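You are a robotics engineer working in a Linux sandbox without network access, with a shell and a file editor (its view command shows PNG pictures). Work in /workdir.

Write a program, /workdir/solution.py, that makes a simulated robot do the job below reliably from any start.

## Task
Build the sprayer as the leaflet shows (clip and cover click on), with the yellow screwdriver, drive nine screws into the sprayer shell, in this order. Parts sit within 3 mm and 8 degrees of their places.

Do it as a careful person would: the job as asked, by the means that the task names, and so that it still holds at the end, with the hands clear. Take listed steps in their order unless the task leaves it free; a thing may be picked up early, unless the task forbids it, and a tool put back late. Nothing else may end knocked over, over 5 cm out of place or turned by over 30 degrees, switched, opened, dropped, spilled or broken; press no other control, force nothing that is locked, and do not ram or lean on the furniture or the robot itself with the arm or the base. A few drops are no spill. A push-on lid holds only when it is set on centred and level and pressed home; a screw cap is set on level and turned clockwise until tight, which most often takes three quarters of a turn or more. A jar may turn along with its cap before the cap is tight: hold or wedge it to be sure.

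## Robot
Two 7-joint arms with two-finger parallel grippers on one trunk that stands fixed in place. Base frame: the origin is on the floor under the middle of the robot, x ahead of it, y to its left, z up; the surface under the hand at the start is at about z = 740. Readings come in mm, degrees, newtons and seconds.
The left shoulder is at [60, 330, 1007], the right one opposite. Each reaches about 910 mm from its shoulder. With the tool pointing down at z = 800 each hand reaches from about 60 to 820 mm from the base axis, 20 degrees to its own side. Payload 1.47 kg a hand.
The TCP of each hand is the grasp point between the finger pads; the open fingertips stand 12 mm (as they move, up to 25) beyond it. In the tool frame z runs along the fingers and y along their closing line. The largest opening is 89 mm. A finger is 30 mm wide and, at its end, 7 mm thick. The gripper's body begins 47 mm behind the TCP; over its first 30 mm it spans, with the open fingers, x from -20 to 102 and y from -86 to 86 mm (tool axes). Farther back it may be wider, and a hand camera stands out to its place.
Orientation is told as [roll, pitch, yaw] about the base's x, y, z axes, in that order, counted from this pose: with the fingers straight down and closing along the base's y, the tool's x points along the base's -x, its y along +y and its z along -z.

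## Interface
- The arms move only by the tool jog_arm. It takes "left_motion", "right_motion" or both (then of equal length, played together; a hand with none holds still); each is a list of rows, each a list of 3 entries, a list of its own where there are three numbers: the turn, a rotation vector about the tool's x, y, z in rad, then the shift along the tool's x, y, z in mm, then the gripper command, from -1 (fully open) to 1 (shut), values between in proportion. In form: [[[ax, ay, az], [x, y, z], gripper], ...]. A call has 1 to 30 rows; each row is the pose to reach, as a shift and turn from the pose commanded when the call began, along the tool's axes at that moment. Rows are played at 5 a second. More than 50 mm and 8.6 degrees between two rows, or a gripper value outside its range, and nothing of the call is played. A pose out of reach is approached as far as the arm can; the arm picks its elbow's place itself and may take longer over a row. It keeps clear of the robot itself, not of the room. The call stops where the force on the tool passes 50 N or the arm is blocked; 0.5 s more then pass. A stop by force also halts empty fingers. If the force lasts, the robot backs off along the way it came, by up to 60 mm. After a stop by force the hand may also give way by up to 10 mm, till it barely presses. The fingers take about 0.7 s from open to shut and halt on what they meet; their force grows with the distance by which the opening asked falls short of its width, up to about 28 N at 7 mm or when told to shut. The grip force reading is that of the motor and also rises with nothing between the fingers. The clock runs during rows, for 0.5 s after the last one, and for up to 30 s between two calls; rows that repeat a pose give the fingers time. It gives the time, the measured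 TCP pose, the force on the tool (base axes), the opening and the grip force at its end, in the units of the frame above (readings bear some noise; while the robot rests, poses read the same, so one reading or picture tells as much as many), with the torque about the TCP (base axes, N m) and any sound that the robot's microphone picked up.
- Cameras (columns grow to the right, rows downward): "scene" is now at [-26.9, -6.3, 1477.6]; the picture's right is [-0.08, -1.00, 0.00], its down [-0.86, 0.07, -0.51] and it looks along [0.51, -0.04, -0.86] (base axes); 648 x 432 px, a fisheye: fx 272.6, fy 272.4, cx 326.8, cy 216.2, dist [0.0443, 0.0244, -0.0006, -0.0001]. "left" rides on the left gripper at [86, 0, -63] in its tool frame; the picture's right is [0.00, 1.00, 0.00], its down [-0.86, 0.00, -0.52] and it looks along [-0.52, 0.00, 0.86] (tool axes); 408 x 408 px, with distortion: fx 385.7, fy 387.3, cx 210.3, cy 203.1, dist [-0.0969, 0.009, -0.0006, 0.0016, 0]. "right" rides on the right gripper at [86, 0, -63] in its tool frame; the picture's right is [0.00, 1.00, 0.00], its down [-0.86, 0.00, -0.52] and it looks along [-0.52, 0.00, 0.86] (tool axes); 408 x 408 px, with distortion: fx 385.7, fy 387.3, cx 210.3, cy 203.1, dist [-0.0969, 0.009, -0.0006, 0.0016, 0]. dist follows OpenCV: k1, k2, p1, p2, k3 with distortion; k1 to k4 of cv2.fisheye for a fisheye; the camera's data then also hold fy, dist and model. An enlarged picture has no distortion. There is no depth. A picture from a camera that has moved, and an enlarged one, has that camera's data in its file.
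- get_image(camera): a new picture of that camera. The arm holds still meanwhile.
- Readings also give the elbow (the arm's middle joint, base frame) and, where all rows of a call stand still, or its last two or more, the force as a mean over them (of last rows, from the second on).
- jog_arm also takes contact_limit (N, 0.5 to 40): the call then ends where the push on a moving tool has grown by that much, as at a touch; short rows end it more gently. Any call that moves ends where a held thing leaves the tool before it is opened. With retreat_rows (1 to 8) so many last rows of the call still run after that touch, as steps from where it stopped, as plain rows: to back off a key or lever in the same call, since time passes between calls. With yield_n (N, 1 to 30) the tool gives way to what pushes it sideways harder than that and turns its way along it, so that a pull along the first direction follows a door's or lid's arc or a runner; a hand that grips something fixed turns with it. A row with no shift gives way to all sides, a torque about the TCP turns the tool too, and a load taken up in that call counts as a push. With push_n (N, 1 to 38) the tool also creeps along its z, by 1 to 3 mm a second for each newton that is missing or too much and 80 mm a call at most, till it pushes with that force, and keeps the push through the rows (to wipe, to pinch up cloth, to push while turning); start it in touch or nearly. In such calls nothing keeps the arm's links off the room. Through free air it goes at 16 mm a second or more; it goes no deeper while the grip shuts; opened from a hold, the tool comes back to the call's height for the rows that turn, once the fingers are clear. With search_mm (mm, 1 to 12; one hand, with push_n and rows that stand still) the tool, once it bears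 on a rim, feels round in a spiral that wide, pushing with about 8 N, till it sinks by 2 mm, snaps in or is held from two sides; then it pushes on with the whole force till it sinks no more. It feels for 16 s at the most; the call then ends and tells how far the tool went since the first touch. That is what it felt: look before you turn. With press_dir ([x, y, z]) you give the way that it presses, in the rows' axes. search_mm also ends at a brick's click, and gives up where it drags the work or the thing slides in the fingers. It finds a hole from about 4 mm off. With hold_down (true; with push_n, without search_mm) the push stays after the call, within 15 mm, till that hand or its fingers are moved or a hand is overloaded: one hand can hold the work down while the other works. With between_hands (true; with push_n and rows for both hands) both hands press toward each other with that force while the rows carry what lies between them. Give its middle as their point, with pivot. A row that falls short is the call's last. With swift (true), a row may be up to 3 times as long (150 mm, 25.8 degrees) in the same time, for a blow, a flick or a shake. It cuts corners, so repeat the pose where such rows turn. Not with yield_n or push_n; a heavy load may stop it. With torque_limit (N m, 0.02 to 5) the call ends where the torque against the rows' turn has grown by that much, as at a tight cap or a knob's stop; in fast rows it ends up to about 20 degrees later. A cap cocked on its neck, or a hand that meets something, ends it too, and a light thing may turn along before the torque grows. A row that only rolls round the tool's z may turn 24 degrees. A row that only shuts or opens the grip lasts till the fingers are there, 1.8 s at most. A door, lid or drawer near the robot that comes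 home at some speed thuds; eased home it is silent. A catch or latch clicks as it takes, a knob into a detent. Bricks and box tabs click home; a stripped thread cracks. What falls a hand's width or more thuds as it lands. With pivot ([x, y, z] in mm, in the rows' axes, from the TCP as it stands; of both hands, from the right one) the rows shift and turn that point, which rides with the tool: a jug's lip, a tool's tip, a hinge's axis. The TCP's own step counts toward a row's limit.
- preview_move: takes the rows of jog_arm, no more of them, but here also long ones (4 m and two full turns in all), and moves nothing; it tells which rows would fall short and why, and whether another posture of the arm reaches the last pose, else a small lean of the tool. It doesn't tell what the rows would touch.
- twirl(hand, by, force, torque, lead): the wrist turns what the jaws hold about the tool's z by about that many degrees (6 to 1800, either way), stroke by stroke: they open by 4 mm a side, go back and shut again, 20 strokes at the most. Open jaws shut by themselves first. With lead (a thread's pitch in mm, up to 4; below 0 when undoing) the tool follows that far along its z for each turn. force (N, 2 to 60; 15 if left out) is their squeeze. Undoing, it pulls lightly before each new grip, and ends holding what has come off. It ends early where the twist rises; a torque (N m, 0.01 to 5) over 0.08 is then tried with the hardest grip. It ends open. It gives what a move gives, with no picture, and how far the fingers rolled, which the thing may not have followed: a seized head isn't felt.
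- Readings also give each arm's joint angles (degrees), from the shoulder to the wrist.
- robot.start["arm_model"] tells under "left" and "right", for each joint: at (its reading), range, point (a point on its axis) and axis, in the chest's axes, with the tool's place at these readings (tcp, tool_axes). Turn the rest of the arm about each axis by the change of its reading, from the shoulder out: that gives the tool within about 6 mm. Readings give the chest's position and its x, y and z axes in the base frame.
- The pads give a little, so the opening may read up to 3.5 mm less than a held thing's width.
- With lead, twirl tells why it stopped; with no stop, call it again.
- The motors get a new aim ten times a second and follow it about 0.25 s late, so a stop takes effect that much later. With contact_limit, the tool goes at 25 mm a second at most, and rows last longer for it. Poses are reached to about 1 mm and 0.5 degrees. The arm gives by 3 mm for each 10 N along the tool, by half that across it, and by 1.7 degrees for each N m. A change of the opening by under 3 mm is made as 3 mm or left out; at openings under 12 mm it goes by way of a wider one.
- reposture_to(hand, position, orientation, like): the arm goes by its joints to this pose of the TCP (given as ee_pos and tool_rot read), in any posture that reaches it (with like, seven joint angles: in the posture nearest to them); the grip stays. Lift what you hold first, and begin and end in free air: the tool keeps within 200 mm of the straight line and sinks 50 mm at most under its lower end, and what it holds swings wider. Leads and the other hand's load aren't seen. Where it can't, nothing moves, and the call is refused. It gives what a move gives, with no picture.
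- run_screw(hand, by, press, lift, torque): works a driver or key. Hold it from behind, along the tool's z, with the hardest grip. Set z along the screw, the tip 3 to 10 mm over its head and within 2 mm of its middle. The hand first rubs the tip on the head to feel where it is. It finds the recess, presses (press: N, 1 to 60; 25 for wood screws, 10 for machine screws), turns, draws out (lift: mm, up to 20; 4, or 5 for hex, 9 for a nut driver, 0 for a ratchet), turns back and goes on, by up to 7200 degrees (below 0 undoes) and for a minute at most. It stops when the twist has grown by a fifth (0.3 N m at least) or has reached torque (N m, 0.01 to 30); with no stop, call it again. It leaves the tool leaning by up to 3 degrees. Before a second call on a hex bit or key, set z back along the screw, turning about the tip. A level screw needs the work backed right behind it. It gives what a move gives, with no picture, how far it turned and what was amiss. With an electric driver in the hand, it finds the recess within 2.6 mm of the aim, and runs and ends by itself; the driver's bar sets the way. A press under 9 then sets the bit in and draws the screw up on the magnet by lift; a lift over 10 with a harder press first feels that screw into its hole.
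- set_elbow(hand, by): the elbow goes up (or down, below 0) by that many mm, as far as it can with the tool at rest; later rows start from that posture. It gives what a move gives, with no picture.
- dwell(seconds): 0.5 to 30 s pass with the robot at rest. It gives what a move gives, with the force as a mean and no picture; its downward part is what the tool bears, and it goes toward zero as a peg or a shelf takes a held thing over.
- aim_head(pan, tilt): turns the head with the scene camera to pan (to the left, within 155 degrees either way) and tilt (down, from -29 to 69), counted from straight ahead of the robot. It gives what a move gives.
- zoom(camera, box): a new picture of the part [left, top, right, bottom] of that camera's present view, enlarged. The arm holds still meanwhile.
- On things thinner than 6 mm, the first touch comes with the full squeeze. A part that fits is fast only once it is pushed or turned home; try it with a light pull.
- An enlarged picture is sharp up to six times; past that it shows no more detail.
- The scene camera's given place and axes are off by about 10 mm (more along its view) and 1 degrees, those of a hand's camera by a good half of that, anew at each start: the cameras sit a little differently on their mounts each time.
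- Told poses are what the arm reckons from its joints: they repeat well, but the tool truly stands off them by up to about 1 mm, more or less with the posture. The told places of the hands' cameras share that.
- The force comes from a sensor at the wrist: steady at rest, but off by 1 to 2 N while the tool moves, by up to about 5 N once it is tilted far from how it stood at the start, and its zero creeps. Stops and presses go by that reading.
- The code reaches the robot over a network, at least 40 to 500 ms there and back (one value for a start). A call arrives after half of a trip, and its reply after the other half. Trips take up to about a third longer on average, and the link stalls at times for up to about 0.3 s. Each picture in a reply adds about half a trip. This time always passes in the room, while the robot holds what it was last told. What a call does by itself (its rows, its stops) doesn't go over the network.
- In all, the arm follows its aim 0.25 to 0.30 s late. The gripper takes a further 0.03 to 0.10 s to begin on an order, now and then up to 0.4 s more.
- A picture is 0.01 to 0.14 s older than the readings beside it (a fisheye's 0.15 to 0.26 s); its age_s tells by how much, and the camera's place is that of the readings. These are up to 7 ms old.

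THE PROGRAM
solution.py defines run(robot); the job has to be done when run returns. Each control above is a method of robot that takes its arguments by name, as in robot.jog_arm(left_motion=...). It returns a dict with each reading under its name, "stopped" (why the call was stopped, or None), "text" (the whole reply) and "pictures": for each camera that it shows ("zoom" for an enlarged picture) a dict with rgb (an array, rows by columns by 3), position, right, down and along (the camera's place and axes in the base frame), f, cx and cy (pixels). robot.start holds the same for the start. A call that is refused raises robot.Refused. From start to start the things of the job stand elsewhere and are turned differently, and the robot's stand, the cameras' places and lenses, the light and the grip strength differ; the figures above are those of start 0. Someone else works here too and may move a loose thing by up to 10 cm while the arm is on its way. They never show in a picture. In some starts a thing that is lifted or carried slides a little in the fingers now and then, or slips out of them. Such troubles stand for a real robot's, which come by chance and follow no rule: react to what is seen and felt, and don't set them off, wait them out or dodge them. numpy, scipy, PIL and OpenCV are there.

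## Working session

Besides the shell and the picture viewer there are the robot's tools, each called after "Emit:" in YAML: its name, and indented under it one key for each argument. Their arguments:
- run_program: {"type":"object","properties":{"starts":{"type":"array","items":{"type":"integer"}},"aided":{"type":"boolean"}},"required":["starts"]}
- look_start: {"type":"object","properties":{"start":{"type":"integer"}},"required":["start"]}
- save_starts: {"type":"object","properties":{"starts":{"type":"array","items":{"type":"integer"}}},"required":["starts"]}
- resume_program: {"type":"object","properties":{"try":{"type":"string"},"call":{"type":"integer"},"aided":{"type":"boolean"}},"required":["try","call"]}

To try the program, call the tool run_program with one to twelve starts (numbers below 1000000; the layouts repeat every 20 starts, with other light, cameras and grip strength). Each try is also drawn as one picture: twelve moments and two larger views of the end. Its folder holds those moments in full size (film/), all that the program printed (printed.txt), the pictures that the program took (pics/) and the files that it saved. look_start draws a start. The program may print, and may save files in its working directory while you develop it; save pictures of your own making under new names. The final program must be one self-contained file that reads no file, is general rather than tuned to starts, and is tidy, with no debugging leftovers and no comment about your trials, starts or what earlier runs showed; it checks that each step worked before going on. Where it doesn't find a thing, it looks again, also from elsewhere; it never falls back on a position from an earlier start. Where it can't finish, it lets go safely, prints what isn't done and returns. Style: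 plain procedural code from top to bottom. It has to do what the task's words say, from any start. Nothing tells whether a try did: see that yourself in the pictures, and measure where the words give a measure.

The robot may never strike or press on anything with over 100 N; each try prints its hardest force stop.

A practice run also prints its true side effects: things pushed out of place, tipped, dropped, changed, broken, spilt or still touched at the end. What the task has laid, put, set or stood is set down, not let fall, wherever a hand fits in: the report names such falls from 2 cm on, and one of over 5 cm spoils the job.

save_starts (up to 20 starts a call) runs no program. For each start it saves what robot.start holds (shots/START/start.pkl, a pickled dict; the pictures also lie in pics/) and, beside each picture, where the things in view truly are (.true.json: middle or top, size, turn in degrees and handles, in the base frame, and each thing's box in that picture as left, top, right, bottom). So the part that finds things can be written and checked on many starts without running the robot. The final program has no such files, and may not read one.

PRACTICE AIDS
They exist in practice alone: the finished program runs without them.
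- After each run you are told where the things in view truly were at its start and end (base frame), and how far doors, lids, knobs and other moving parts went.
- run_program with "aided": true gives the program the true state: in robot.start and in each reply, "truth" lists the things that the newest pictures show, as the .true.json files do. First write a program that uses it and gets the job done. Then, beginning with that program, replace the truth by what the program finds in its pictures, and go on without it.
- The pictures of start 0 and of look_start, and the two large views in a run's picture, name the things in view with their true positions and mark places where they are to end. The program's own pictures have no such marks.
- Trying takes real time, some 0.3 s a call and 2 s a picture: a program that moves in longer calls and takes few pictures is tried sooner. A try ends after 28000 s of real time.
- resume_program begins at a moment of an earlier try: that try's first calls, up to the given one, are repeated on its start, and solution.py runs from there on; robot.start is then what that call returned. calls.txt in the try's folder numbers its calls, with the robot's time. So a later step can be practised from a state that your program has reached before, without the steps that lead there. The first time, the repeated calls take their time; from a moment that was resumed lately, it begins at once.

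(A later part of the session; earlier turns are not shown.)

Emit:
run_program:
  starts: [41,42,43,44,45,46,47,48,49,51]

```text
start 41: the program ran to its end; ended at 1561 s after 993 calls; force stops 0; side effects: none; picture: runs/038_start41/film.png
truly, at the start (base frame, mm): pump motor middle [548.0, 293.0, 760.0], turned -93.0 degrees; pump head middle [345.0, 173.0, 757.0], turned -43.0 degrees; green circuit board middle [546.0, 157.0, 763.0], turned -90.0 degrees; line filter middle [481.0, 293.0, 758.0], turned -93.0 degrees; brass jet middle [481.0, 222.0, 755.0], turned 90.0 degrees; blue lamp board middle [481.0, 153.0, 761.0], turned -90.0 degrees; red contact middle [433.0, 247.0, 762.0], turned -90.0 degrees; black contact middle [383.0, 247.0, 762.0], turned -90.0 degrees; sprayer cell middle [407.0, 303.0, 757.0], turned -90.0 degrees; teal micro switch middle [553.0, 366.0, 750.0], turned 71.0 degrees; orange motor clip middle [600.0, 334.0, 749.0], turned -18.0 degrees; sprayer cover middle [561.0, -424.0, 753.0], turned 78.0 degrees; yellow screwdriver middle [634.0, -293.0, 757.0], turned 89.0 degrees; sprayer shell middle [419.0, -39.0, 771.0], turned 148.0 degrees; grey parts board middle [470.0, 225.0, 749.0], turned -90.0 degrees; leaflet middle [756.0, 82.0, 873.0], turned -84.0 degrees
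truly, at the end (base frame, mm): pump motor middle [562.0, 27.0, 778.0], turned -54.0 degrees; pump head middle [562.0, -8.0, 778.0], turned -90.0 degrees; green circuit board middle [561.0, -47.0, 777.0], turned -90.0 degrees; line filter middle [563.0, -88.0, 778.0], turned -53.0 degrees; brass jet middle [562.0, -133.0, 778.0], turned 33.0 degrees; blue lamp board middle [563.0, -140.0, 781.0], turned -90.0 degrees; red contact middle [508.0, 26.0, 777.0], turned -90.0 degrees; black contact middle [437.0, 26.0, 777.0], turned -90.0 degrees; sprayer cell middle [472.0, 26.0, 780.0], turned -90.0 degrees; teal micro switch middle [524.0, -12.0, 780.0], turned -90.0 degrees; orange motor clip middle [563.0, 27.0, 784.0], turned -90.0 degrees; sprayer cover middle [503.0, -49.0, 791.0], turned -90.0 degrees; yellow screwdriver middle [636.0, -293.0, 757.0], turned 91.0 degrees; sprayer shell middle [503.0, -49.0, 771.0], turned -90.0 degrees; grey parts board middle [470.0, 225.0, 749.0], turned -90.0 degrees

start 42: the program ran to its end; ended at 1351 s after 796 calls; force stops 0; side effects: none; picture: runs/038_start42/film.png
truly, at the start (base frame, mm): pump motor middle [619.0, 350.0, 760.0], turned -111.0 degrees; pump head middle [478.0, 285.0, 759.0], turned -44.0 degrees; green circuit board middle [579.0, 220.0, 763.0], turned -106.0 degrees; line filter middle [555.0, 369.0, 758.0], turned -111.0 degrees; brass jet middle [535.0, 301.0, 755.0], turned 74.0 degrees; blue lamp board middle [516.0, 234.0, 761.0], turned -106.0 degrees; red contact middle [496.0, 338.0, 762.0], turned -106.0 degrees; black contact middle [448.0, 352.0, 762.0], turned -106.0 degrees; sprayer cell middle [487.0, 399.0, 757.0], turned -106.0 degrees; teal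 micro switch middle [303.0, 1.0, 750.0], turned 156.0 degrees; orange motor clip middle [686.0, 46.0, 746.0], turned -121.0 degrees; sprayer cover middle [462.0, -274.0, 753.0], turned -131.0 degrees; yellow screwdriver middle [727.0, -186.0, 757.0], turned 41.0 degrees; sprayer shell middle [503.0, 0.0, 771.0], turned -90.0 degrees; grey parts board middle [526.0, 307.0, 749.0], turned -106.0 degrees
truly, at the end (base frame, mm): pump motor middle [563.0, 77.0, 778.0], turned -66.0 degrees; pump head middle [563.0, 41.0, 778.0], turned -90.0 degrees; green circuit board middle [561.0, 3.0, 777.0], turned -90.0 degrees; line filter middle [563.0, -38.0, 778.0], turned -65.0 degrees; brass jet middle [563.0, -83.0, 778.0], turned 15.0 degrees; blue lamp board middle [563.0, -90.0, 781.0], turned -90.0 degrees; red contact middle [508.0, 76.0, 777.0], turned -90.0 degrees; black contact middle [438.0, 75.0, 777.0], turned -90.0 degrees; sprayer cell middle [473.0, 75.0, 780.0], turned -90.0 degrees; orange motor clip middle [563.0, 77.0, 784.0], turned -90.0 degrees; sprayer cover middle [503.0, 1.0, 791.0], turned -90.0 degrees; yellow screwdriver middle [727.0, -185.0, 757.0], turned 42.0 degrees; sprayer shell middle [503.0, 1.0, 771.0], turned -90.0 degrees; grey parts board middle [526.0, 307.0, 749.0], turned -106.0 degrees

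start 43: the program ran to its end; ended at 1101 s after 748 calls; force stops 0; side effects: none; picture: runs/038_start43/film.png
truly, at the start (base frame, mm): pump motor middle [640.0, 192.0, 760.0], turned -104.0 degrees; pump head middle [695.0, 105.0, 756.0], turned -31.0 degrees; green circuit board middle [641.0, 56.0, 763.0], turned -89.0 degrees; line filter middle [573.0, 191.0, 758.0], turned -104.0 degrees; brass jet middle [574.0, 120.0, 755.0], turned 92.0 degrees; blue lamp board middle [576.0, 51.0, 761.0], turned -89.0 degrees; red contact middle [526.0, 144.0, 762.0], turned -89.0 degrees; black contact middle [476.0, 143.0, 762.0], turned -89.0 degrees; sprayer cell middle [499.0, 199.0, 757.0], turned -89.0 degrees; teal micro switch middle [394.0, -132.0, 750.0], turned -39.0 degrees; orange motor clip middle [388.0, -248.0, 746.0], turned 128.0 degrees; sprayer cover middle [546.0, -547.0, 753.0], turned -126.0 degrees; yellow screwdriver middle [472.0, -351.0, 763.0], turned -49.0 degrees; sprayer shell middle [553.0, -200.0, 771.0], turned -90.0 degrees; grey parts board middle [564.0, 122.0, 749.0], turned -89.0 degrees
truly, at the end (base frame, mm): pump motor middle [612.0, -123.0, 778.0], turned -51.0 degrees; pump head middle [613.0, -159.0, 778.0], turned -90.0 degrees; green circuit board middle [611.0, -198.0, 777.0], turned -90.0 degrees; line filter middle [614.0, -238.0, 778.0], turned -51.0 degrees; brass jet middle [613.0, -283.0, 778.0], turned 31.0 degrees; blue lamp board middle [613.0, -290.0, 781.0], turned -90.0 degrees; red contact middle [559.0, -125.0, 777.0], turned -89.0 degrees; black contact middle [487.0, -125.0, 777.0], turned -90.0 degrees; sprayer cell middle [524.0, -125.0, 780.0], turned -89.0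 degrees; sprayer cover middle [554.0, -200.0, 791.0], turned -90.0 degrees; yellow screwdriver middle [472.0, -350.0, 763.0], turned -49.0 degrees; sprayer shell middle [554.0, -200.0, 771.0], turned -90.0 degrees

start 44: the program ran to its end; ended at 1214 s after 799 calls; force stops 0; side effects: none; picture: runs/038_start44/film.png
truly, at the start (base frame, mm): pump motor middle [595.0, 174.0, 760.0], turned -102.0 degrees; pump head middle [402.0, 109.0, 759.0], turned 88.0 degrees; green circuit board middle [559.0, 43.0, 763.0], turned -105.0 degrees; line filter middle [530.0, 191.0, 758.0], turned -102.0 degrees; brass jet middle [512.0, 123.0, 755.0], turned 75.0 degrees; blue lamp board middle [495.0, 56.0, 761.0], turned -105.0 degrees; red contact middle [472.0, 159.0, 762.0], turned -105.0 degrees; black contact middle [424.0, 172.0, 762.0], turned -105.0 degrees; sprayer cell middle [461.0, 220.0, 757.0], turned -105.0 degrees; teal micro switch middle [316.0, -151.0, 750.0], turned 54.0 degrees; orange motor clip middle [360.0, -56.0, 746.0], turned -6.0 degrees; sprayer cover middle [461.0, -555.0, 753.0], turned -120.0 degrees; yellow screwdriver middle [369.0, -208.0, 763.0], turned -99.0 degrees; sprayer shell middle [503.0, -200.0, 771.0], turned -90.0 degrees; grey parts board middle [503.0, 128.0, 749.0], turned -105.0 degrees
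truly, at the end (base frame, mm): pump motor middle [563.0, -124.0, 778.0], turned -71.0 degrees; pump head middle [563.0, -159.0, 778.0], turned -90.0 degrees; green circuit board middle [561.0, -198.0, 777.0], turned -90.0 degrees; line filter middle [564.0, -238.0, 778.0], turned -2.0 degrees; brass jet middle [564.0, -284.0, 778.0], turned 39.0 degrees; blue lamp board middle [564.0, -290.0, 781.0], turned -90.0 degrees; red contact middle [509.0, -125.0, 777.0], turned -90.0 degrees; black contact middle [437.0, -125.0, 777.0], turned -90.0 degrees; sprayer cell middle [474.0, -125.0, 780.0], turned -90.0 degrees; sprayer cover middle [503.0, -200.0, 791.0], turned -90.0 degrees; yellow screwdriver middle [369.0, -208.0, 763.0], turned -98.0 degrees; sprayer shell middle [503.0, -200.0, 771.0], turned -90.0 degrees

start 45: the program ran to its end; ended at 1508 s after 848 calls; force stops 0; side effects: none; picture: runs/038_start45/film.png
truly, at the start (base frame, mm): pump motor middle [561.0, 246.0, 760.0], turned -102.0 degrees; pump head middle [345.0, -143.0, 753.0], turned -61.0 degrees; green circuit board middle [556.0, 110.0, 763.0], turned -91.0 degrees; line filter middle [494.0, 247.0, 758.0], turned -102.0 degrees; brass jet middle [492.0, 176.0, 755.0], turned 90.0 degrees; blue lamp board middle [491.0, 107.0, 761.0], turned -91.0 degrees; red contact middle [445.0, 202.0, 762.0], turned -91.0 degrees; black contact middle [395.0, 203.0, 762.0], turned -91.0 degrees; sprayer cell middle [420.0, 258.0, 757.0], turned -91.0 degrees; teal micro switch middle [520.0, 346.0, 750.0], turned 57.0 degrees; orange motor clip middle [724.0, 124.0, 746.0], turned 31.0 degrees; sprayer cover middle [467.0, -398.0, 753.0], turned 61.0 degrees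; yellow screwdriver middle [715.0, -334.0, 757.0], turned -26.0 degrees; sprayer shell middle [503.0, -100.0, 771.0], turned -90.0 degrees; grey parts board middle [482.0, 179.0, 749.0], turned -91.0 degrees; leaflet middle [862.0, 34.0, 873.0], turned -89.0 degrees
truly, at the end (base frame, mm): pump motor middle [563.0, -23.0, 778.0], turned -2.0 degrees; green circuit board middle [560.0, -98.0, 777.0], turned -90.0 degrees; line filter middle [563.0, -139.0, 778.0], turned -77.0 degrees; brass jet middle [562.0, -184.0, 778.0], turned 3.0 degrees; blue lamp board middle [562.0, -190.0, 781.0], turned -90.0 degrees; red contact middle [509.0, -25.0, 777.0], turned -90.0 degrees; black contact middle [437.0, -24.0, 777.0], turned -90.0 degrees; sprayer cell middle [474.0, -24.0, 780.0], turned -90.0 degrees; teal micro switch middle [525.0, -63.0, 780.0], turned -91.0 degrees; orange motor clip middle [563.0, -23.0, 784.0], turned -90.0 degrees; sprayer cover middle [503.0, -100.0, 791.0], turned -90.0 degrees; yellow screwdriver middle [715.0, -336.0, 757.0], turned -26.0 degrees; sprayer shell middle [503.0, -100.0, 771.0], turned -90.0 degrees

start 46: the program ran to its end; ended at 1501 s after 806 calls; force stops 0; side effects: none; picture: runs/038_start46/film.png
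truly, at the start (base frame, mm): pump motor middle [589.0, 219.0, 760.0], turned -89.0 degrees; pump head middle [559.0, 36.0, 759.0], turned -75.0 degrees; green circuit board middle [621.0, 87.0, 763.0], turned -75.0 degrees; line filter middle [524.0, 202.0, 758.0], turned -89.0 degrees; brass jet middle [542.0, 134.0, 755.0], turned 105.0 degrees; blue lamp board middle [559.0, 67.0, 761.0], turned -75.0 degrees; red contact middle [489.0, 146.0, 762.0], turned -75.0 degrees; black contact middle [441.0, 133.0, 762.0], turned -75.0 degrees; sprayer cell middle [450.0, 193.0, 757.0], turned -75.0 degrees; teal micro switch middle [709.0, 0.0, 750.0], turned -128.0 degrees; orange motor clip middle [699.0, -85.0, 746.0], turned -26.0 degrees; sprayer cover middle [485.0, -540.0, 753.0], turned -81.0 degrees; yellow screwdriver middle [725.0, -263.0, 757.0], turned 49.0 degrees; sprayer shell middle [553.0, -150.0, 771.0], turned -90.0 degrees; grey parts board middle [531.0, 134.0, 749.0], turned -75.0 degrees
truly, at the end (base frame, mm): pump motor middle [612.0, -73.0, 778.0], turned -68.0 degrees; pump head middle [612.0, -109.0, 778.0], turned -90.0 degrees; green circuit board middle [611.0, -147.0, 777.0], turned -90.0 degrees; line filter middle [612.0, -188.0, 778.0], turned -69.0 degrees; brass jet middle [612.0, -233.0, 778.0], turned 18.0 degrees; blue lamp board middle [613.0, -240.0, 781.0], turned -90.0 degrees; red contact middle [559.0, -75.0, 777.0], turned -90.0 degrees; black contact middle [487.0, -74.0, 777.0], turned -90.0 degrees; sprayer cell middle [524.0, -74.0, 780.0], turned -90.0 degrees; teal micro switch middle [574.0, -112.0, 780.0], turned -90.0 degrees; orange motor clip middle [613.0, -73.0, 784.0], turned -90.0 degrees; sprayer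 cover middle [553.0, -149.0, 791.0], turned -90.0 degrees; yellow screwdriver middle [724.0, -263.0, 757.0], turned 50.0 degrees; sprayer shell middle [553.0, -149.0, 771.0], turned -90.0 degrees

start 47: the program ran to its end; ended at 1456 s after 931 calls; force stops 0; side effects: none; picture: runs/038_start47/film.png
truly, at the start (base frame, mm): pump motor middle [625.0, 248.0, 760.0], turned -112.0 degrees; pump head middle [702.0, -37.0, 753.0], turned 45.0 degrees; green circuit board middle [595.0, 115.0, 763.0], turned -102.0 degrees; line filter middle [559.0, 262.0, 758.0], turned -112.0 degrees; brass jet middle [545.0, 192.0, 755.0], turned 79.0 degrees; blue lamp board middle [531.0, 125.0, 761.0], turned -102.0 degrees; red contact middle [503.0, 226.0, 762.0], turned -102.0 degrees; black contact middle [454.0, 236.0, 762.0], turned -102.0 degrees; sprayer cell middle [489.0, 286.0, 757.0], turned -102.0 degrees; teal micro switch middle [590.0, 243.0, 756.0], turned 79.0 degrees; orange motor clip middle [699.0, 65.0, 746.0], turned 28.0 degrees; sprayer cover middle [528.0, -515.0, 753.0], turned -41.0 degrees; yellow screwdriver middle [712.0, -225.0, 757.0], turned 170.0 degrees; sprayer shell middle [553.0, -100.0, 771.0], turned -90.0 degrees; grey parts board middle [535.0, 197.0, 749.0], turned -102.0 degrees
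truly, at the end (base frame, mm): pump motor middle [612.0, -23.0, 778.0], turned -48.0 degrees; pump head middle [613.0, -59.0, 778.0], turned -90.0 degrees; green circuit board middle [611.0, -98.0, 777.0], turned -90.0 degrees; line filter middle [614.0, -139.0, 778.0], turned -49.0 degrees; brass jet middle [614.0, -184.0, 778.0], turned 39.0 degrees; blue lamp board middle [613.0, -190.0, 781.0], turned -90.0 degrees; red contact middle [559.0, -25.0, 777.0], turned -90.0 degrees; black contact middle [487.0, -25.0, 777.0], turned -89.0 degrees; sprayer cell middle [523.0, -25.0, 780.0], turned -90.0 degrees; teal micro switch middle [575.0, -63.0, 780.0], turned -89.0 degrees; orange motor clip middle [613.0, -23.0, 784.0], turned -89.0 degrees; sprayer cover middle [553.0, -100.0, 791.0], turned -90.0 degrees; yellow screwdriver middle [702.0, -151.0, 757.0], turned 170.0 degrees; sprayer shell middle [553.0, -100.0, 771.0], turned -90.0 degrees

start 48: the program ran to its end; ended at 1289 s after 863 calls; force stops 0; side effects: none; picture: runs/038_start48/film.png
truly, at the start (base frame, mm): pump motor middle [660.0, 238.0, 760.0], turned -89.0 degrees; pump head middle [487.0, -29.0, 753.0], turned 141.0 degrees; green circuit board middle [687.0, 105.0, 763.0], turned -78.0 degrees; line filter middle [595.0, 224.0, 758.0], turned -89.0 degrees; brass jet middle [610.0, 155.0, 755.0], turned 103.0 degrees; blue lamp board middle [625.0, 87.0, 761.0], turned -78.0 degrees; red contact middle [558.0, 169.0, 762.0], turned -78.0 degrees; black contact middle [509.0, 158.0, 762.0], turned -78.0 degrees; sprayer cell middle [520.0, 218.0, 757.0], turned -78.0 degrees; teal micro switch middle [523.0, -125.0, 750.0], turned 107.0 degrees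; orange motor clip middle [743.0, 68.0, 749.0], turned -37.0 degrees; sprayer cover middle [607.0, -462.0, 753.0], turned 21.0 degrees; yellow screwdriver middle [495.0, -233.0, 757.0], turned 31.0 degrees; sprayer shell middle [653.0, -150.0, 771.0], turned -90.0 degrees; grey parts board middle [599.0, 155.0, 749.0], turned -78.0 degrees
truly, at the end (base frame, mm): pump motor middle [713.0, -73.0, 778.0], turned -69.0 degrees; pump head middle [713.0, -108.0, 778.0], turned -90.0 degrees; green circuit board middle [710.0, -148.0, 777.0], turned -90.0 degrees; line filter middle [713.0, -189.0, 778.0], turned -70.0 degrees; brass jet middle [713.0, -233.0, 778.0], turned -34.0 degrees; blue lamp board middle [713.0, -240.0, 781.0], turned -90.0 degrees; red contact middle [658.0, -75.0, 777.0], turned -90.0 degrees; black contact middle [587.0, -74.0, 777.0], turned -90.0 degrees; sprayer cell middle [623.0, -75.0, 780.0], turned -90.0 degrees; orange motor clip middle [713.0, -73.0, 784.0], turned -89.0 degrees; sprayer cover middle [653.0, -150.0, 791.0], turned -90.0 degrees; yellow screwdriver middle [495.0, -234.0, 757.0], turned 31.0 degrees; sprayer shell middle [653.0, -149.0, 771.0], turned -90.0 degrees

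start 49: the program ran to its end; ended at 1018 s after 738 calls; force stops 0; side effects: none; picture: runs/038_start49/film.png
truly, at the start (base frame, mm): pump motor middle [492.0, 348.0, 760.0], turned -97.0 degrees; pump head middle [366.0, 0.0, 753.0], turned -64.0 degrees; green circuit board middle [499.0, 212.0, 763.0], turned -86.0 degrees; line filter middle [426.0, 344.0, 758.0], turned -97.0 degrees; brass jet middle [430.0, 273.0, 755.0], turned 94.0 degrees; red contact middle [381.0, 295.0, 762.0], turned -86.0 degrees; black contact middle [331.0, 292.0, 762.0], turned -86.0 degrees; sprayer cell middle [351.0, 349.0, 757.0], turned -86.0 degrees; teal micro switch middle [648.0, 247.0, 750.0], turned -145.0 degrees; orange motor clip middle [339.0, 433.0, 746.0], turned -60.0 degrees; sprayer cover middle [439.0, -255.0, 753.0], turned -178.0 degrees; yellow screwdriver middle [674.0, -54.0, 757.0], turned -23.0 degrees; sprayer shell middle [503.0, 0.0, 771.0], turned -90.0 degrees; grey parts board middle [419.0, 275.0, 749.0], turned -86.0 degrees
truly, at the end (base frame, mm): pump motor middle [563.0, 77.0, 778.0], turned -56.0 degrees; green circuit board middle [561.0, 3.0, 777.0], turned -90.0 degrees; line filter middle [563.0, -38.0, 778.0], turned -58.0 degrees; brass jet middle [564.0, -83.0, 778.0], turned 25.0 degrees; red contact middle [509.0, 75.0, 777.0], turned -90.0 degrees; black contact middle [437.0, 75.0, 777.0], turned -90.0 degrees; sprayer cell middle [473.0, 75.0, 780.0], turned -90.0 degrees; teal micro switch middle [524.0, 38.0, 780.0], turned 90.0 degrees; orange motor clip middle [563.0, 77.0, 784.0], turned -90.0 degrees; sprayer cover middle [503.0, 1.0, 791.0], turned -90.0 degrees; yellow screwdriver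 middle [673.0, -54.0, 757.0], turned -24.0 degrees; sprayer shell middle [503.0, 0.0, 771.0], turned -90.0 degrees; grey parts board middle [419.0, 275.0, 749.0], turned -86.0 degrees

start 51: the program ran to its end; ended at 1235 s after 751 calls; force stops 0; side effects: none; picture: runs/038_start51/film.png
truly, at the start (base frame, mm): pump motor middle [519.0, 295.0, 760.0], turned -106.0 degrees; pump head middle [628.0, 152.0, 753.0], turned -36.0 degrees; green circuit board middle [505.0, 160.0, 763.0], turned -95.0 degrees; line filter middle [452.0, 301.0, 758.0], turned -106.0 degrees; brass jet middle [446.0, 230.0, 755.0], turned 86.0 degrees; blue lamp board middle [440.0, 161.0, 761.0], turned -95.0 degrees; red contact middle [400.0, 259.0, 762.0], turned -95.0 degrees; black contact middle [351.0, 263.0, 762.0], turned -95.0 degrees; sprayer cell middle [379.0, 317.0, 757.0], turned -95.0 degrees; orange motor clip middle [365.0, 412.0, 746.0], turned -112.0 degrees; sprayer cover middle [540.0, -395.0, 753.0], turned 10.0 degrees; yellow screwdriver middle [484.0, -218.0, 757.0], turned -105.0 degrees; sprayer shell middle [503.0, -50.0, 771.0], turned -90.0 degrees; grey parts board middle [436.0, 234.0, 749.0], turned -95.0 degrees; leaflet middle [774.0, 88.0, 873.0], turned -93.0 degrees
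truly, at the end (base frame, mm): pump motor middle [563.0, 27.0, 778.0], turned -65.0 degrees; pump head middle [563.0, -8.0, 778.0], turned -89.0 degrees; green circuit board middle [560.0, -47.0, 777.0], turned -90.0 degrees; line filter middle [564.0, -88.0, 778.0], turned -65.0 degrees; brass jet middle [563.0, -133.0, 778.0], turned 26.0 degrees; blue lamp board middle [563.0, -140.0, 781.0], turned -90.0 degrees; red contact middle [509.0, 26.0, 777.0], turned -90.0 degrees; black contact middle [437.0, 26.0, 777.0], turned -90.0 degrees; sprayer cell middle [474.0, 26.0, 780.0], turned -90.0 degrees; orange motor clip middle [563.0, 27.0, 784.0], turned -89.0 degrees; sprayer cover middle [503.0, -49.0, 791.0], turned -90.0 degrees; yellow screwdriver middle [484.0, -218.0, 757.0], turned -105.0 degrees; sprayer shell middle [503.0, -50.0, 771.0], turned -90.0 degrees; grey parts board middle [436.0, 234.0, 749.0], turned -95.0 degrees
```

```bash
cd /workdir && cat src/70_steps.py | head -330
```

```text
# ---------------------------------------------------------------- looking closely

def close_views(hand, name, pose):
    """Enlarged pictures of a thing by a hand's camera from where that is."""
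    if name in MARKS:
        return [keep(view, name) for view in look_at_bosses(hand, pose)]
    return [keep(look(hand, pose[:3, 3], span(name) * 1.25 + 36), name)]


def anchored(views):
    """The views that a hand has just taken, shifted so that the housing in the nest shows just where it is known to be."""
    name = "cover" if "cover" in state["done"] else "shell"
    if name not in state["things"]:
        return views
    pose = state["things"][name]
    offset = marks_offset(name, keep(look(views[0]["camera"], pose[:3, 3], 260), "anchor"), pose)
    return [dict(view, pose=shift(-offset) @ view["pose"]) for view in views]


def viewpoints(hand, point, distance, tilts):
    """Tool poses from which the hand's camera looks at a point, the camera's poses, and their costs."""
    poses = np.array([viewpoint(hand, point, distance + extra, yaw, tilt)
                      for extra in (0, 90) for tilt in tilts for yaw in range(0, 360, 20)])
    ease = postures(hand, poses)[1]
    room = headroom(poses, np.vstack([body_points(89), finger_points(20, 89)[::9] + [0, 0, 25]]))
    sights = poses @ state[hand]["mount"]
    far = np.linalg.norm(sights[:, :3, 3] - point, axis=1) / distance
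    return poses, sights, np.where((ease > 0.05) & (room > 10), 3 * (far - 1) + (1 - ease) ** 2, np.inf)


def best_pair(hand, poses, sights, costs):
    """Two of the viewpoints with a good angle between them and little turning of the wrist: their cost and their indices."""
    apart = np.degrees(np.arccos(np.clip(sights[:, :3, 2] @ sights[:, :3, 2].T, -1, 1)))
    roll = postures(hand, poses)[0][:, 6]
    pairs = (costs + np.abs(roll - reading(hand, "joint angles")[6]) / 500)[:, None] + costs + np.abs(roll[:, None] - roll) / 500
    pairs += 5 * ramp(apart, 55, 0)
    return pairs.min(), list(np.unravel_index(pairs.argmin(), pairs.shape))


def visit(point, distance, hand=None):
    """Takes a camera to two sides of a point in turn and yields its hand: the given one if it gets there well."""
    options = {}
    for each in HANDS:
        poses, sights, costs = viewpoints(each, point, distance, (31, 15, 0, -12, -24))
        cost, pair = best_pair(each, poses, sights, costs + ramp(sights[:, 2, 2], -0.7, -0.5))
        options[each] = cost, poses[pair]
    hand = min(HANDS, key=lambda each: options[each][0] - 2 * (each == hand))
    if not np.isfinite(options[hand][0]):
        raise Trouble("no camera can get near the place")
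    park(other(hand))
    for place in options[hand][1]:
        travel(hand, place)
        yield hand


def views_of(name, pose, hand=None, correct=list):
    """Close pictures of a thing from two sides, each set with the given correction."""
    return [view for each in visit(pose[:3, 3], max(200, 1.35 * span(name)), hand) for view in correct(close_views(each, name, pose))]


def look_down(point, distance, field):
    """A picture of a point from straight above, or from as near to that as a hand gets."""
    options = []
    for hand in HANDS:
        poses, sights, costs = viewpoints(hand, point, distance, (31, 15, 0))
        costs += np.abs(postures(hand, poses)[0][:, 6] - reading(hand, "joint angles")[6]) / 200 + 20 * np.hypot(*sights[:, :2, 2].T)
        options.append((costs.min() + gap(tool(hand), shift(point))[0] / 300, hand, poses[costs.argmin()]))
    cost, hand, pose = min(options, key=lambda option: option[0])
    if not np.isfinite(cost):
        raise Trouble("no camera can get above the place")
    park(other(hand))
    set_opening(hand, 89)
    travel(hand, pose)
    return keep(look(hand, point, field), "down")


def settle(name, pose, views, freedom=(4, 4, 8, 4, 4, 2)):
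    """Fits a thing that is near the given pose. Returns the merit, 2 at the very best, and the pose."""
    if name in MARKS:
        return fit_marks(name, pose, views, np.array(freedom, float))
    return merit_of(name, pose, views, freedom, WIDE[1:])


def grounded(name, pose):
    """The pose with the thing set exactly on the bench or in its cradle, where it is within the error of the pictures from there."""
    for lie in LIES[name]:
        flat = shift(pose[:3, 3]) @ swing(pose[:3, :3] @ lie[2, :3], Z) @ shift(-pose[:3, 3]) @ pose
        flat = resting(name, flat, pose[:3, 3], support_level(pose[:3, 3]) + 2 * (name in state["cradled"]))
        if gap(flat, pose)[0] < 1.1 and gap(flat, pose)[1] < 2.5:
            return flat
    return pose


def fit_near(name, believed, views):
    """The merit and the pose of a thing that lies about where it is believed to, but perhaps quite differently."""
    point, reach = believed[:3, 3], max(15, 0.25 * span(name))
    fits = [settle(name, believed, views)]
    if name in MARKS:
        fits += [settle(name, raised(believed, up), views, (15, 15, 8, 15, 15, 15)) for up in (0, -12, 25, 50) if fits[0][0] < 2]
        return ranked(fits)[0]
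    fits.append(settle(name, search(name, views[0], point, 10, [believed], neighbours(name, believed))[0][1], views))
    if name not in state["cradled"] and (name != "driver" or ranked(fits)[0][0] < 1.4):
        fits.append(best_fit(name, views, point, reach, LIES[name]))
    if ranked(fits)[0][0] < (1.3 if name in state["cradled"] else 1.65):
        merit, pose = tumbled_fit(name, views, point, reach + 5)
        say("   tumbled", merit, "against", ranked(fits)[0][0])
        fits.append((merit - 0.05, pose))
    return ranked(fits)[0]


def inspect(name):
    """Finds out exactly how a thing lies, where it is believed to be or close by. Returns whether it is there."""
    for _ in range(2):
        believed = state["things"][name]
        views = views_of(name, believed)
        merit, pose = fit_near(name, believed, views)
        say("inspect", name, views[0]["camera"], merit, pose[:3, 3], ypr_(pose), "moved", np.array(gap(believed, pose)), "ground", np.array(gap(pose, grounded(name, pose))), truth_of(name))
        views[0]["fit"], views[0]["believed"], views[0]["things"], views[0]["truth"] = pose, believed, dict(state["things"]), TRUTH.get(NAMES.get(name))
        if merit > 0.9:
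            state["things"][name] = grounded(name, pose)
        if merit < 0.9 or gap(believed, pose)[0] < 10:
            break
    return merit > 1.1


def places_about(name, near):
    """Rough poses of a thing that was lost at a point, from a look straight down."""
    view, chart = look_down(near * [1, 1, 0] + [0, 0, TABLE], 380, 400), widened(heights(near, 260, 2), 4)
    if name in MARKS:
        return places_by_marks(name, [view], 9)
    points = [point for point, _ in colour_spots(name, [view]) if height_at(chart, point) < TABLE + 75][:6]
    points = [on_level(view, project(view, point), min(height_at(chart, point), TABLE + 40) + 5) for point in points]
    say("  spots", name, np.array(points), "near", near)
    return [shift(point) for point in sorted(points, key=lambda point: np.linalg.norm((point - near)[:2]) > 50 + span(name))]


def guesses(name, near):
    """Yields poses at which to look for a thing: about where it last was, then all over the bench."""
    for place in (near, state["things"]["nest"][:3, 3], near):
        if place is not None:
            yield from places_about(name, place)
        yield from places_of(name, survey(), near)


def locate(name):
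    """Makes sure how a thing lies, wherever it has got to."""
    things = state["things"]
    if name in things and inspect(name):
        return
    if name in state["cradled"]:
        before = things.get(name)
        take_stock()
        if name in things and (before is None or gap(before, things[name])[0] > 5) and inspect(name):
            return
        state["cradled"].discard(name)
    if name in things:
        state["lost"][name] = things.pop(name)[:3, 3]
    for pose in guesses(name, state["lost"].get(name)):
        things[name] = pose
        if inspect(name):
            return
        del things[name]
    raise Trouble(f"the {name} was not found")


def refit_shell():
    """The shell has some play in its nest: finds out again just where it is."""
    pose = state["things"]["shell"]
    merit, fitted = settle("shell", pose, views_of("shell", pose), (0.01, 0.01, 1, 3, 3, 0.01))
    if merit > 1.1:
        state["things"]["shell"] = fitted
    say(" refit shell", merit, fitted[:3, 3] - pose[:3, 3], gap(pose, fitted)[1], fitted[:3, 3])


def refit_nest():
    """Finds out exactly where the empty nest is."""
    for _ in range(3):
        pose = state["things"]["nest"]
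        fitted, share = refine(STOPS, pose, views_of("shell", pose), np.array([0.01, 0.01, 3, 9, 9, 0.01]),
                               neighbours("nest", pose), (9, 6, *WIDE))
        say(" refit nest", share, fitted[:3, 3], heading(fitted[:3, 0]), np.array(gap(pose, fitted)))
        state["things"]["nest"] = levelled(fitted)
        if share > 0.3 and gap(pose, fitted)[0] < 2:
            return
    raise Trouble("the nest was not made out")


# ---------------------------------------------------------------- the load between the fingers

def load_pose(hand):
    return tool(hand) @ inverse(state[hand]["load"]["hold"])


def holds_on(hand):
    width = state[hand]["load"]["width"]
    return reading(hand, "gripper_width") > width - min(4, 0.6 * width)


def check_grip(hand):
    if not holds_on(hand):
        raise Trouble(f"the {state[hand]['load']['name']} has slipped out of the fingers")


def held_as(hand, name, pose):
    """The hold on a thing that lay at the pose, once the pads have centred it and laid themselves flat on it."""
    hold = inverse(pose) @ tool(hand)
    axis = max((axis for axis, _ in GRIPS[name]), key=lambda axis: abs(axis @ hold[:3, 1]))
    middle = np.array(HANDLES[name][1]) if name in HANDLES else np.zeros(3)
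    tips = apply(hold, [0, 0, 20])
    hold = shift(tips) @ swing(hold[:3, 1], axis * np.sign(axis @ hold[:3, 1])) @ shift(-tips) @ hold
    return shift(axis * (axis @ (middle - tips))) @ hold


def glance(hand):
    """Fits the load in the hand's own camera. Returns by how many mm it has moved there since the last glance."""
    load = state[hand]["load"]
    if load["name"] in MARKS:
        return 0
    shape, before = SHAPES[load["name"]], load.get("seen", inverse(load["hold"]))
    view, = close_views(hand, load["name"], tool(hand) @ before)
    fitted, share = refine(shape, tool(hand) @ before, [view], np.array([1, 5, 1, 2, 0.5, 2]), axes=tool(hand))
    pixels = [project(view, apply(pose, corners_of(shape))) for pose in (tool(hand) @ before, fitted)]
    moved = np.linalg.norm(pixels[1] - pixels[0], axis=1).max() / scale_at(view, fitted[:3, 3])
    say("   glance", load["name"], "moved", moved, "share", share, load.get("share"), (inverse(tool(hand)) @ fitted)[:3, 3] - before[:3, 3], "w", reading(hand, "gripper_width"))
    view["fit"], view["hold"] = fitted, load["hold"]
    lost_sight = share < load.get("share", 0.85) - 0.25
    load.update(seen=inverse(tool(hand)) @ fitted, share=share)
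    return np.inf if lost_sight else moved


def arm_balls(pose, elbow):
    """Balls about a gripper, its camera and its forearm, as rows of middle and radius."""
    middles = np.vstack([apply(pose, [[0, 0, 0], [0, 0, -60], [90, 0, -80], [0, 0, -130], [0, 0, -210]]),
                         np.linspace(apply(pose, [0, 0, -290]), elbow, 5)])
    return np.column_stack([middles, [50, 75, 35, 65, 60] + [65] * 5])


def watch_points(name):
    """The points of a thing that show best how it is held, and how wide a picture of them should be."""
    if name == "driver":
        return np.outer([NOSE, 80, 70, 60], X), 150
    return MARKS.get(name, corners_of(SHAPES[name])), span(name) * 1.25 + 30


def watch_places(hand, held, elbow):
    """The other hand's viewpoints on the load of a hand that is at the pose held, with costs for what is in the way."""
    watcher, name, pose = other(hand), state[hand]["load"]["name"], held @ inverse(state[hand]["load"]["hold"])
    points, field = apply(pose, watch_points(name)[0]), watch_points(name)[1]
    poses, sights, costs = viewpoints(watcher, points.mean(0), max(230, 1.2 * field), (0, -12, -24, -36))
    corners = apply(pose, corners_of(SHAPES[name]))
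    busy = np.vstack([arm_balls(held, elbow), np.column_stack([corners, np.full(len(corners), 15)])])
    hiders = gripper_at(held, reading(hand, "gripper_width")) + [(SHAPES[name], pose)] * (name == "driver")
    own_elbow = np.array(state["arm_model"][watcher]["point"][0]) + state["chest"] + [60, 0, 280]
    for k in np.nonzero(np.isfinite(costs))[0]:
        balls = np.vstack([arm_balls(blend(poses[k], parking(watcher), share), own_elbow) for share in (0, 0.15, 0.3, 0.5)])
        apart = (np.linalg.norm(balls[:, None, :3] - busy[:, :3], axis=2) - balls[:, 3:] - busy[:, 3]).min()
        hidden = np.mean(cast(hiders, sights[k, :3, 3], points - sights[k, :3, 3])[0] < 0.985) if apart > 20 else 1
        costs[k] += np.inf if hidden > 0.8 else ramp(apart, 70, 20) + 4 * hidden
    return poses, sights, costs


def show_poses(hand):
    """Poses about the nest, the best first, at which the other hand's camera gets at a hand's load."""
    middle, nest = load_pose(hand)[:3, 3], state["things"]["nest"][:3, 3]
    poses = np.array([shift(nest[0] + x, nest[1] + y, middle[2] + 25) @ turn(Z, yaw) @ shift(-middle) @ state[hand]["aim"]
                      for x in (-50, 30, 110) for y in (-120, 0, 120) for yaw in range(-120, 121, 30)])
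    joints, ease = postures(hand, poses)
    elbows, options = forward(hand, joints)[3], []
    for k in np.nonzero((ease > 0.2) & (room_for(hand, poses) > 10))[0]:
        cost = best_pair(other(hand), *watch_places(hand, poses[k], elbows[k]))[0] + sum(gap(poses[k], state[hand]["aim"])) / 200 - ease[k]
        options += [(-cost, poses[k])] if np.isfinite(cost) else []
    say("   show", np.array([-c for c, _ in ranked(options)[:4]]))
    return [pose for _, pose in ranked(options)[:8] if way_to(hand, pose) is not None]


def watch_views(hand):
    """Pictures of a hand's load from two sides, by the other hand; none where that can't get near."""
    watcher, name, pose = other(hand), state[hand]["load"]["name"], load_pose(hand)
    points, field = watch_points(name)
    poses, sights, costs = watch_places(hand, tool(hand), reading(hand, "elbow"))
    set_opening(watcher, 89)
    views = {}
    for _ in range(12):
        cost, pair = best_pair(watcher, poses, sights, costs)
        waiting = [k for k in pair if k not in views]
        if not np.isfinite(cost) or not waiting:
            break
        way = clear_way_to(watcher, poses[waiting[0]])
        if way is None or play(watcher, way):
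            say("   watcher blocked", way is None)
            costs[waiting[0]] = np.inf
        else:
            views[waiting[0]] = anchored(close_views(watcher, name, pose) if name in MARKS else [keep(look(watcher, apply(pose, points.mean(0)), field), "watch " + name)])
        park(watcher)
    say("   watch cost", cost, len(views))
    return sum(views.values(), [])


def fit_load(hand, views):
    """The share of a load's outline that the views bear out, and its pose, which may have slid and turned between the pads."""
    name, best = state[hand]["load"]["name"], (-1, load_pose(hand))
    count = 3 if name in MARKS else span(name) // 14
    slides = [shift(0, 0, 4)] + [shift(x, 0, 0) for x in (-9, -4, 4, 9)] + [turn(Y, k * 360 / span(name)) for k in np.arange(-count, count + 1)]
    pads = tool(hand) @ shift(0, 0, 15)
    while True:
        fits = []
        for start in [pads @ slide @ inverse(pads) @ best[1] for slide in slides]:
            if name in MARKS:
                merit, pose = settle(name, start, views, (4, 2, 0.05, 0.05, 4, 4))
                fits.append((0.6 * merit, pose))
            else:
                fits.append(refine(SHAPES[name], start, views, np.array([2, 12, 2, 5, 1.5, 5]), axes=pads)[::-1])
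        say("   fits", np.array([s for s, _ in fits]))
        found = max(fits, key=lambda pair: pair[0] - 0.003 * sum(gap(pair[1], load_pose(hand))))
        if found[0] < best[0] + 0.06:
            return best
        best = found


def measure_hold(hand):
    """Lets the other hand's camera measure how the load is held, and corrects the hold. Returns by how many mm."""
    load = state[hand]["load"]
    name, views = load["name"], watch_views(hand)
    for pose in [] if views else show_poses(hand)[:3]:
        travel(hand, pose)
        views = watch_views(hand)
        if views:
            break
```

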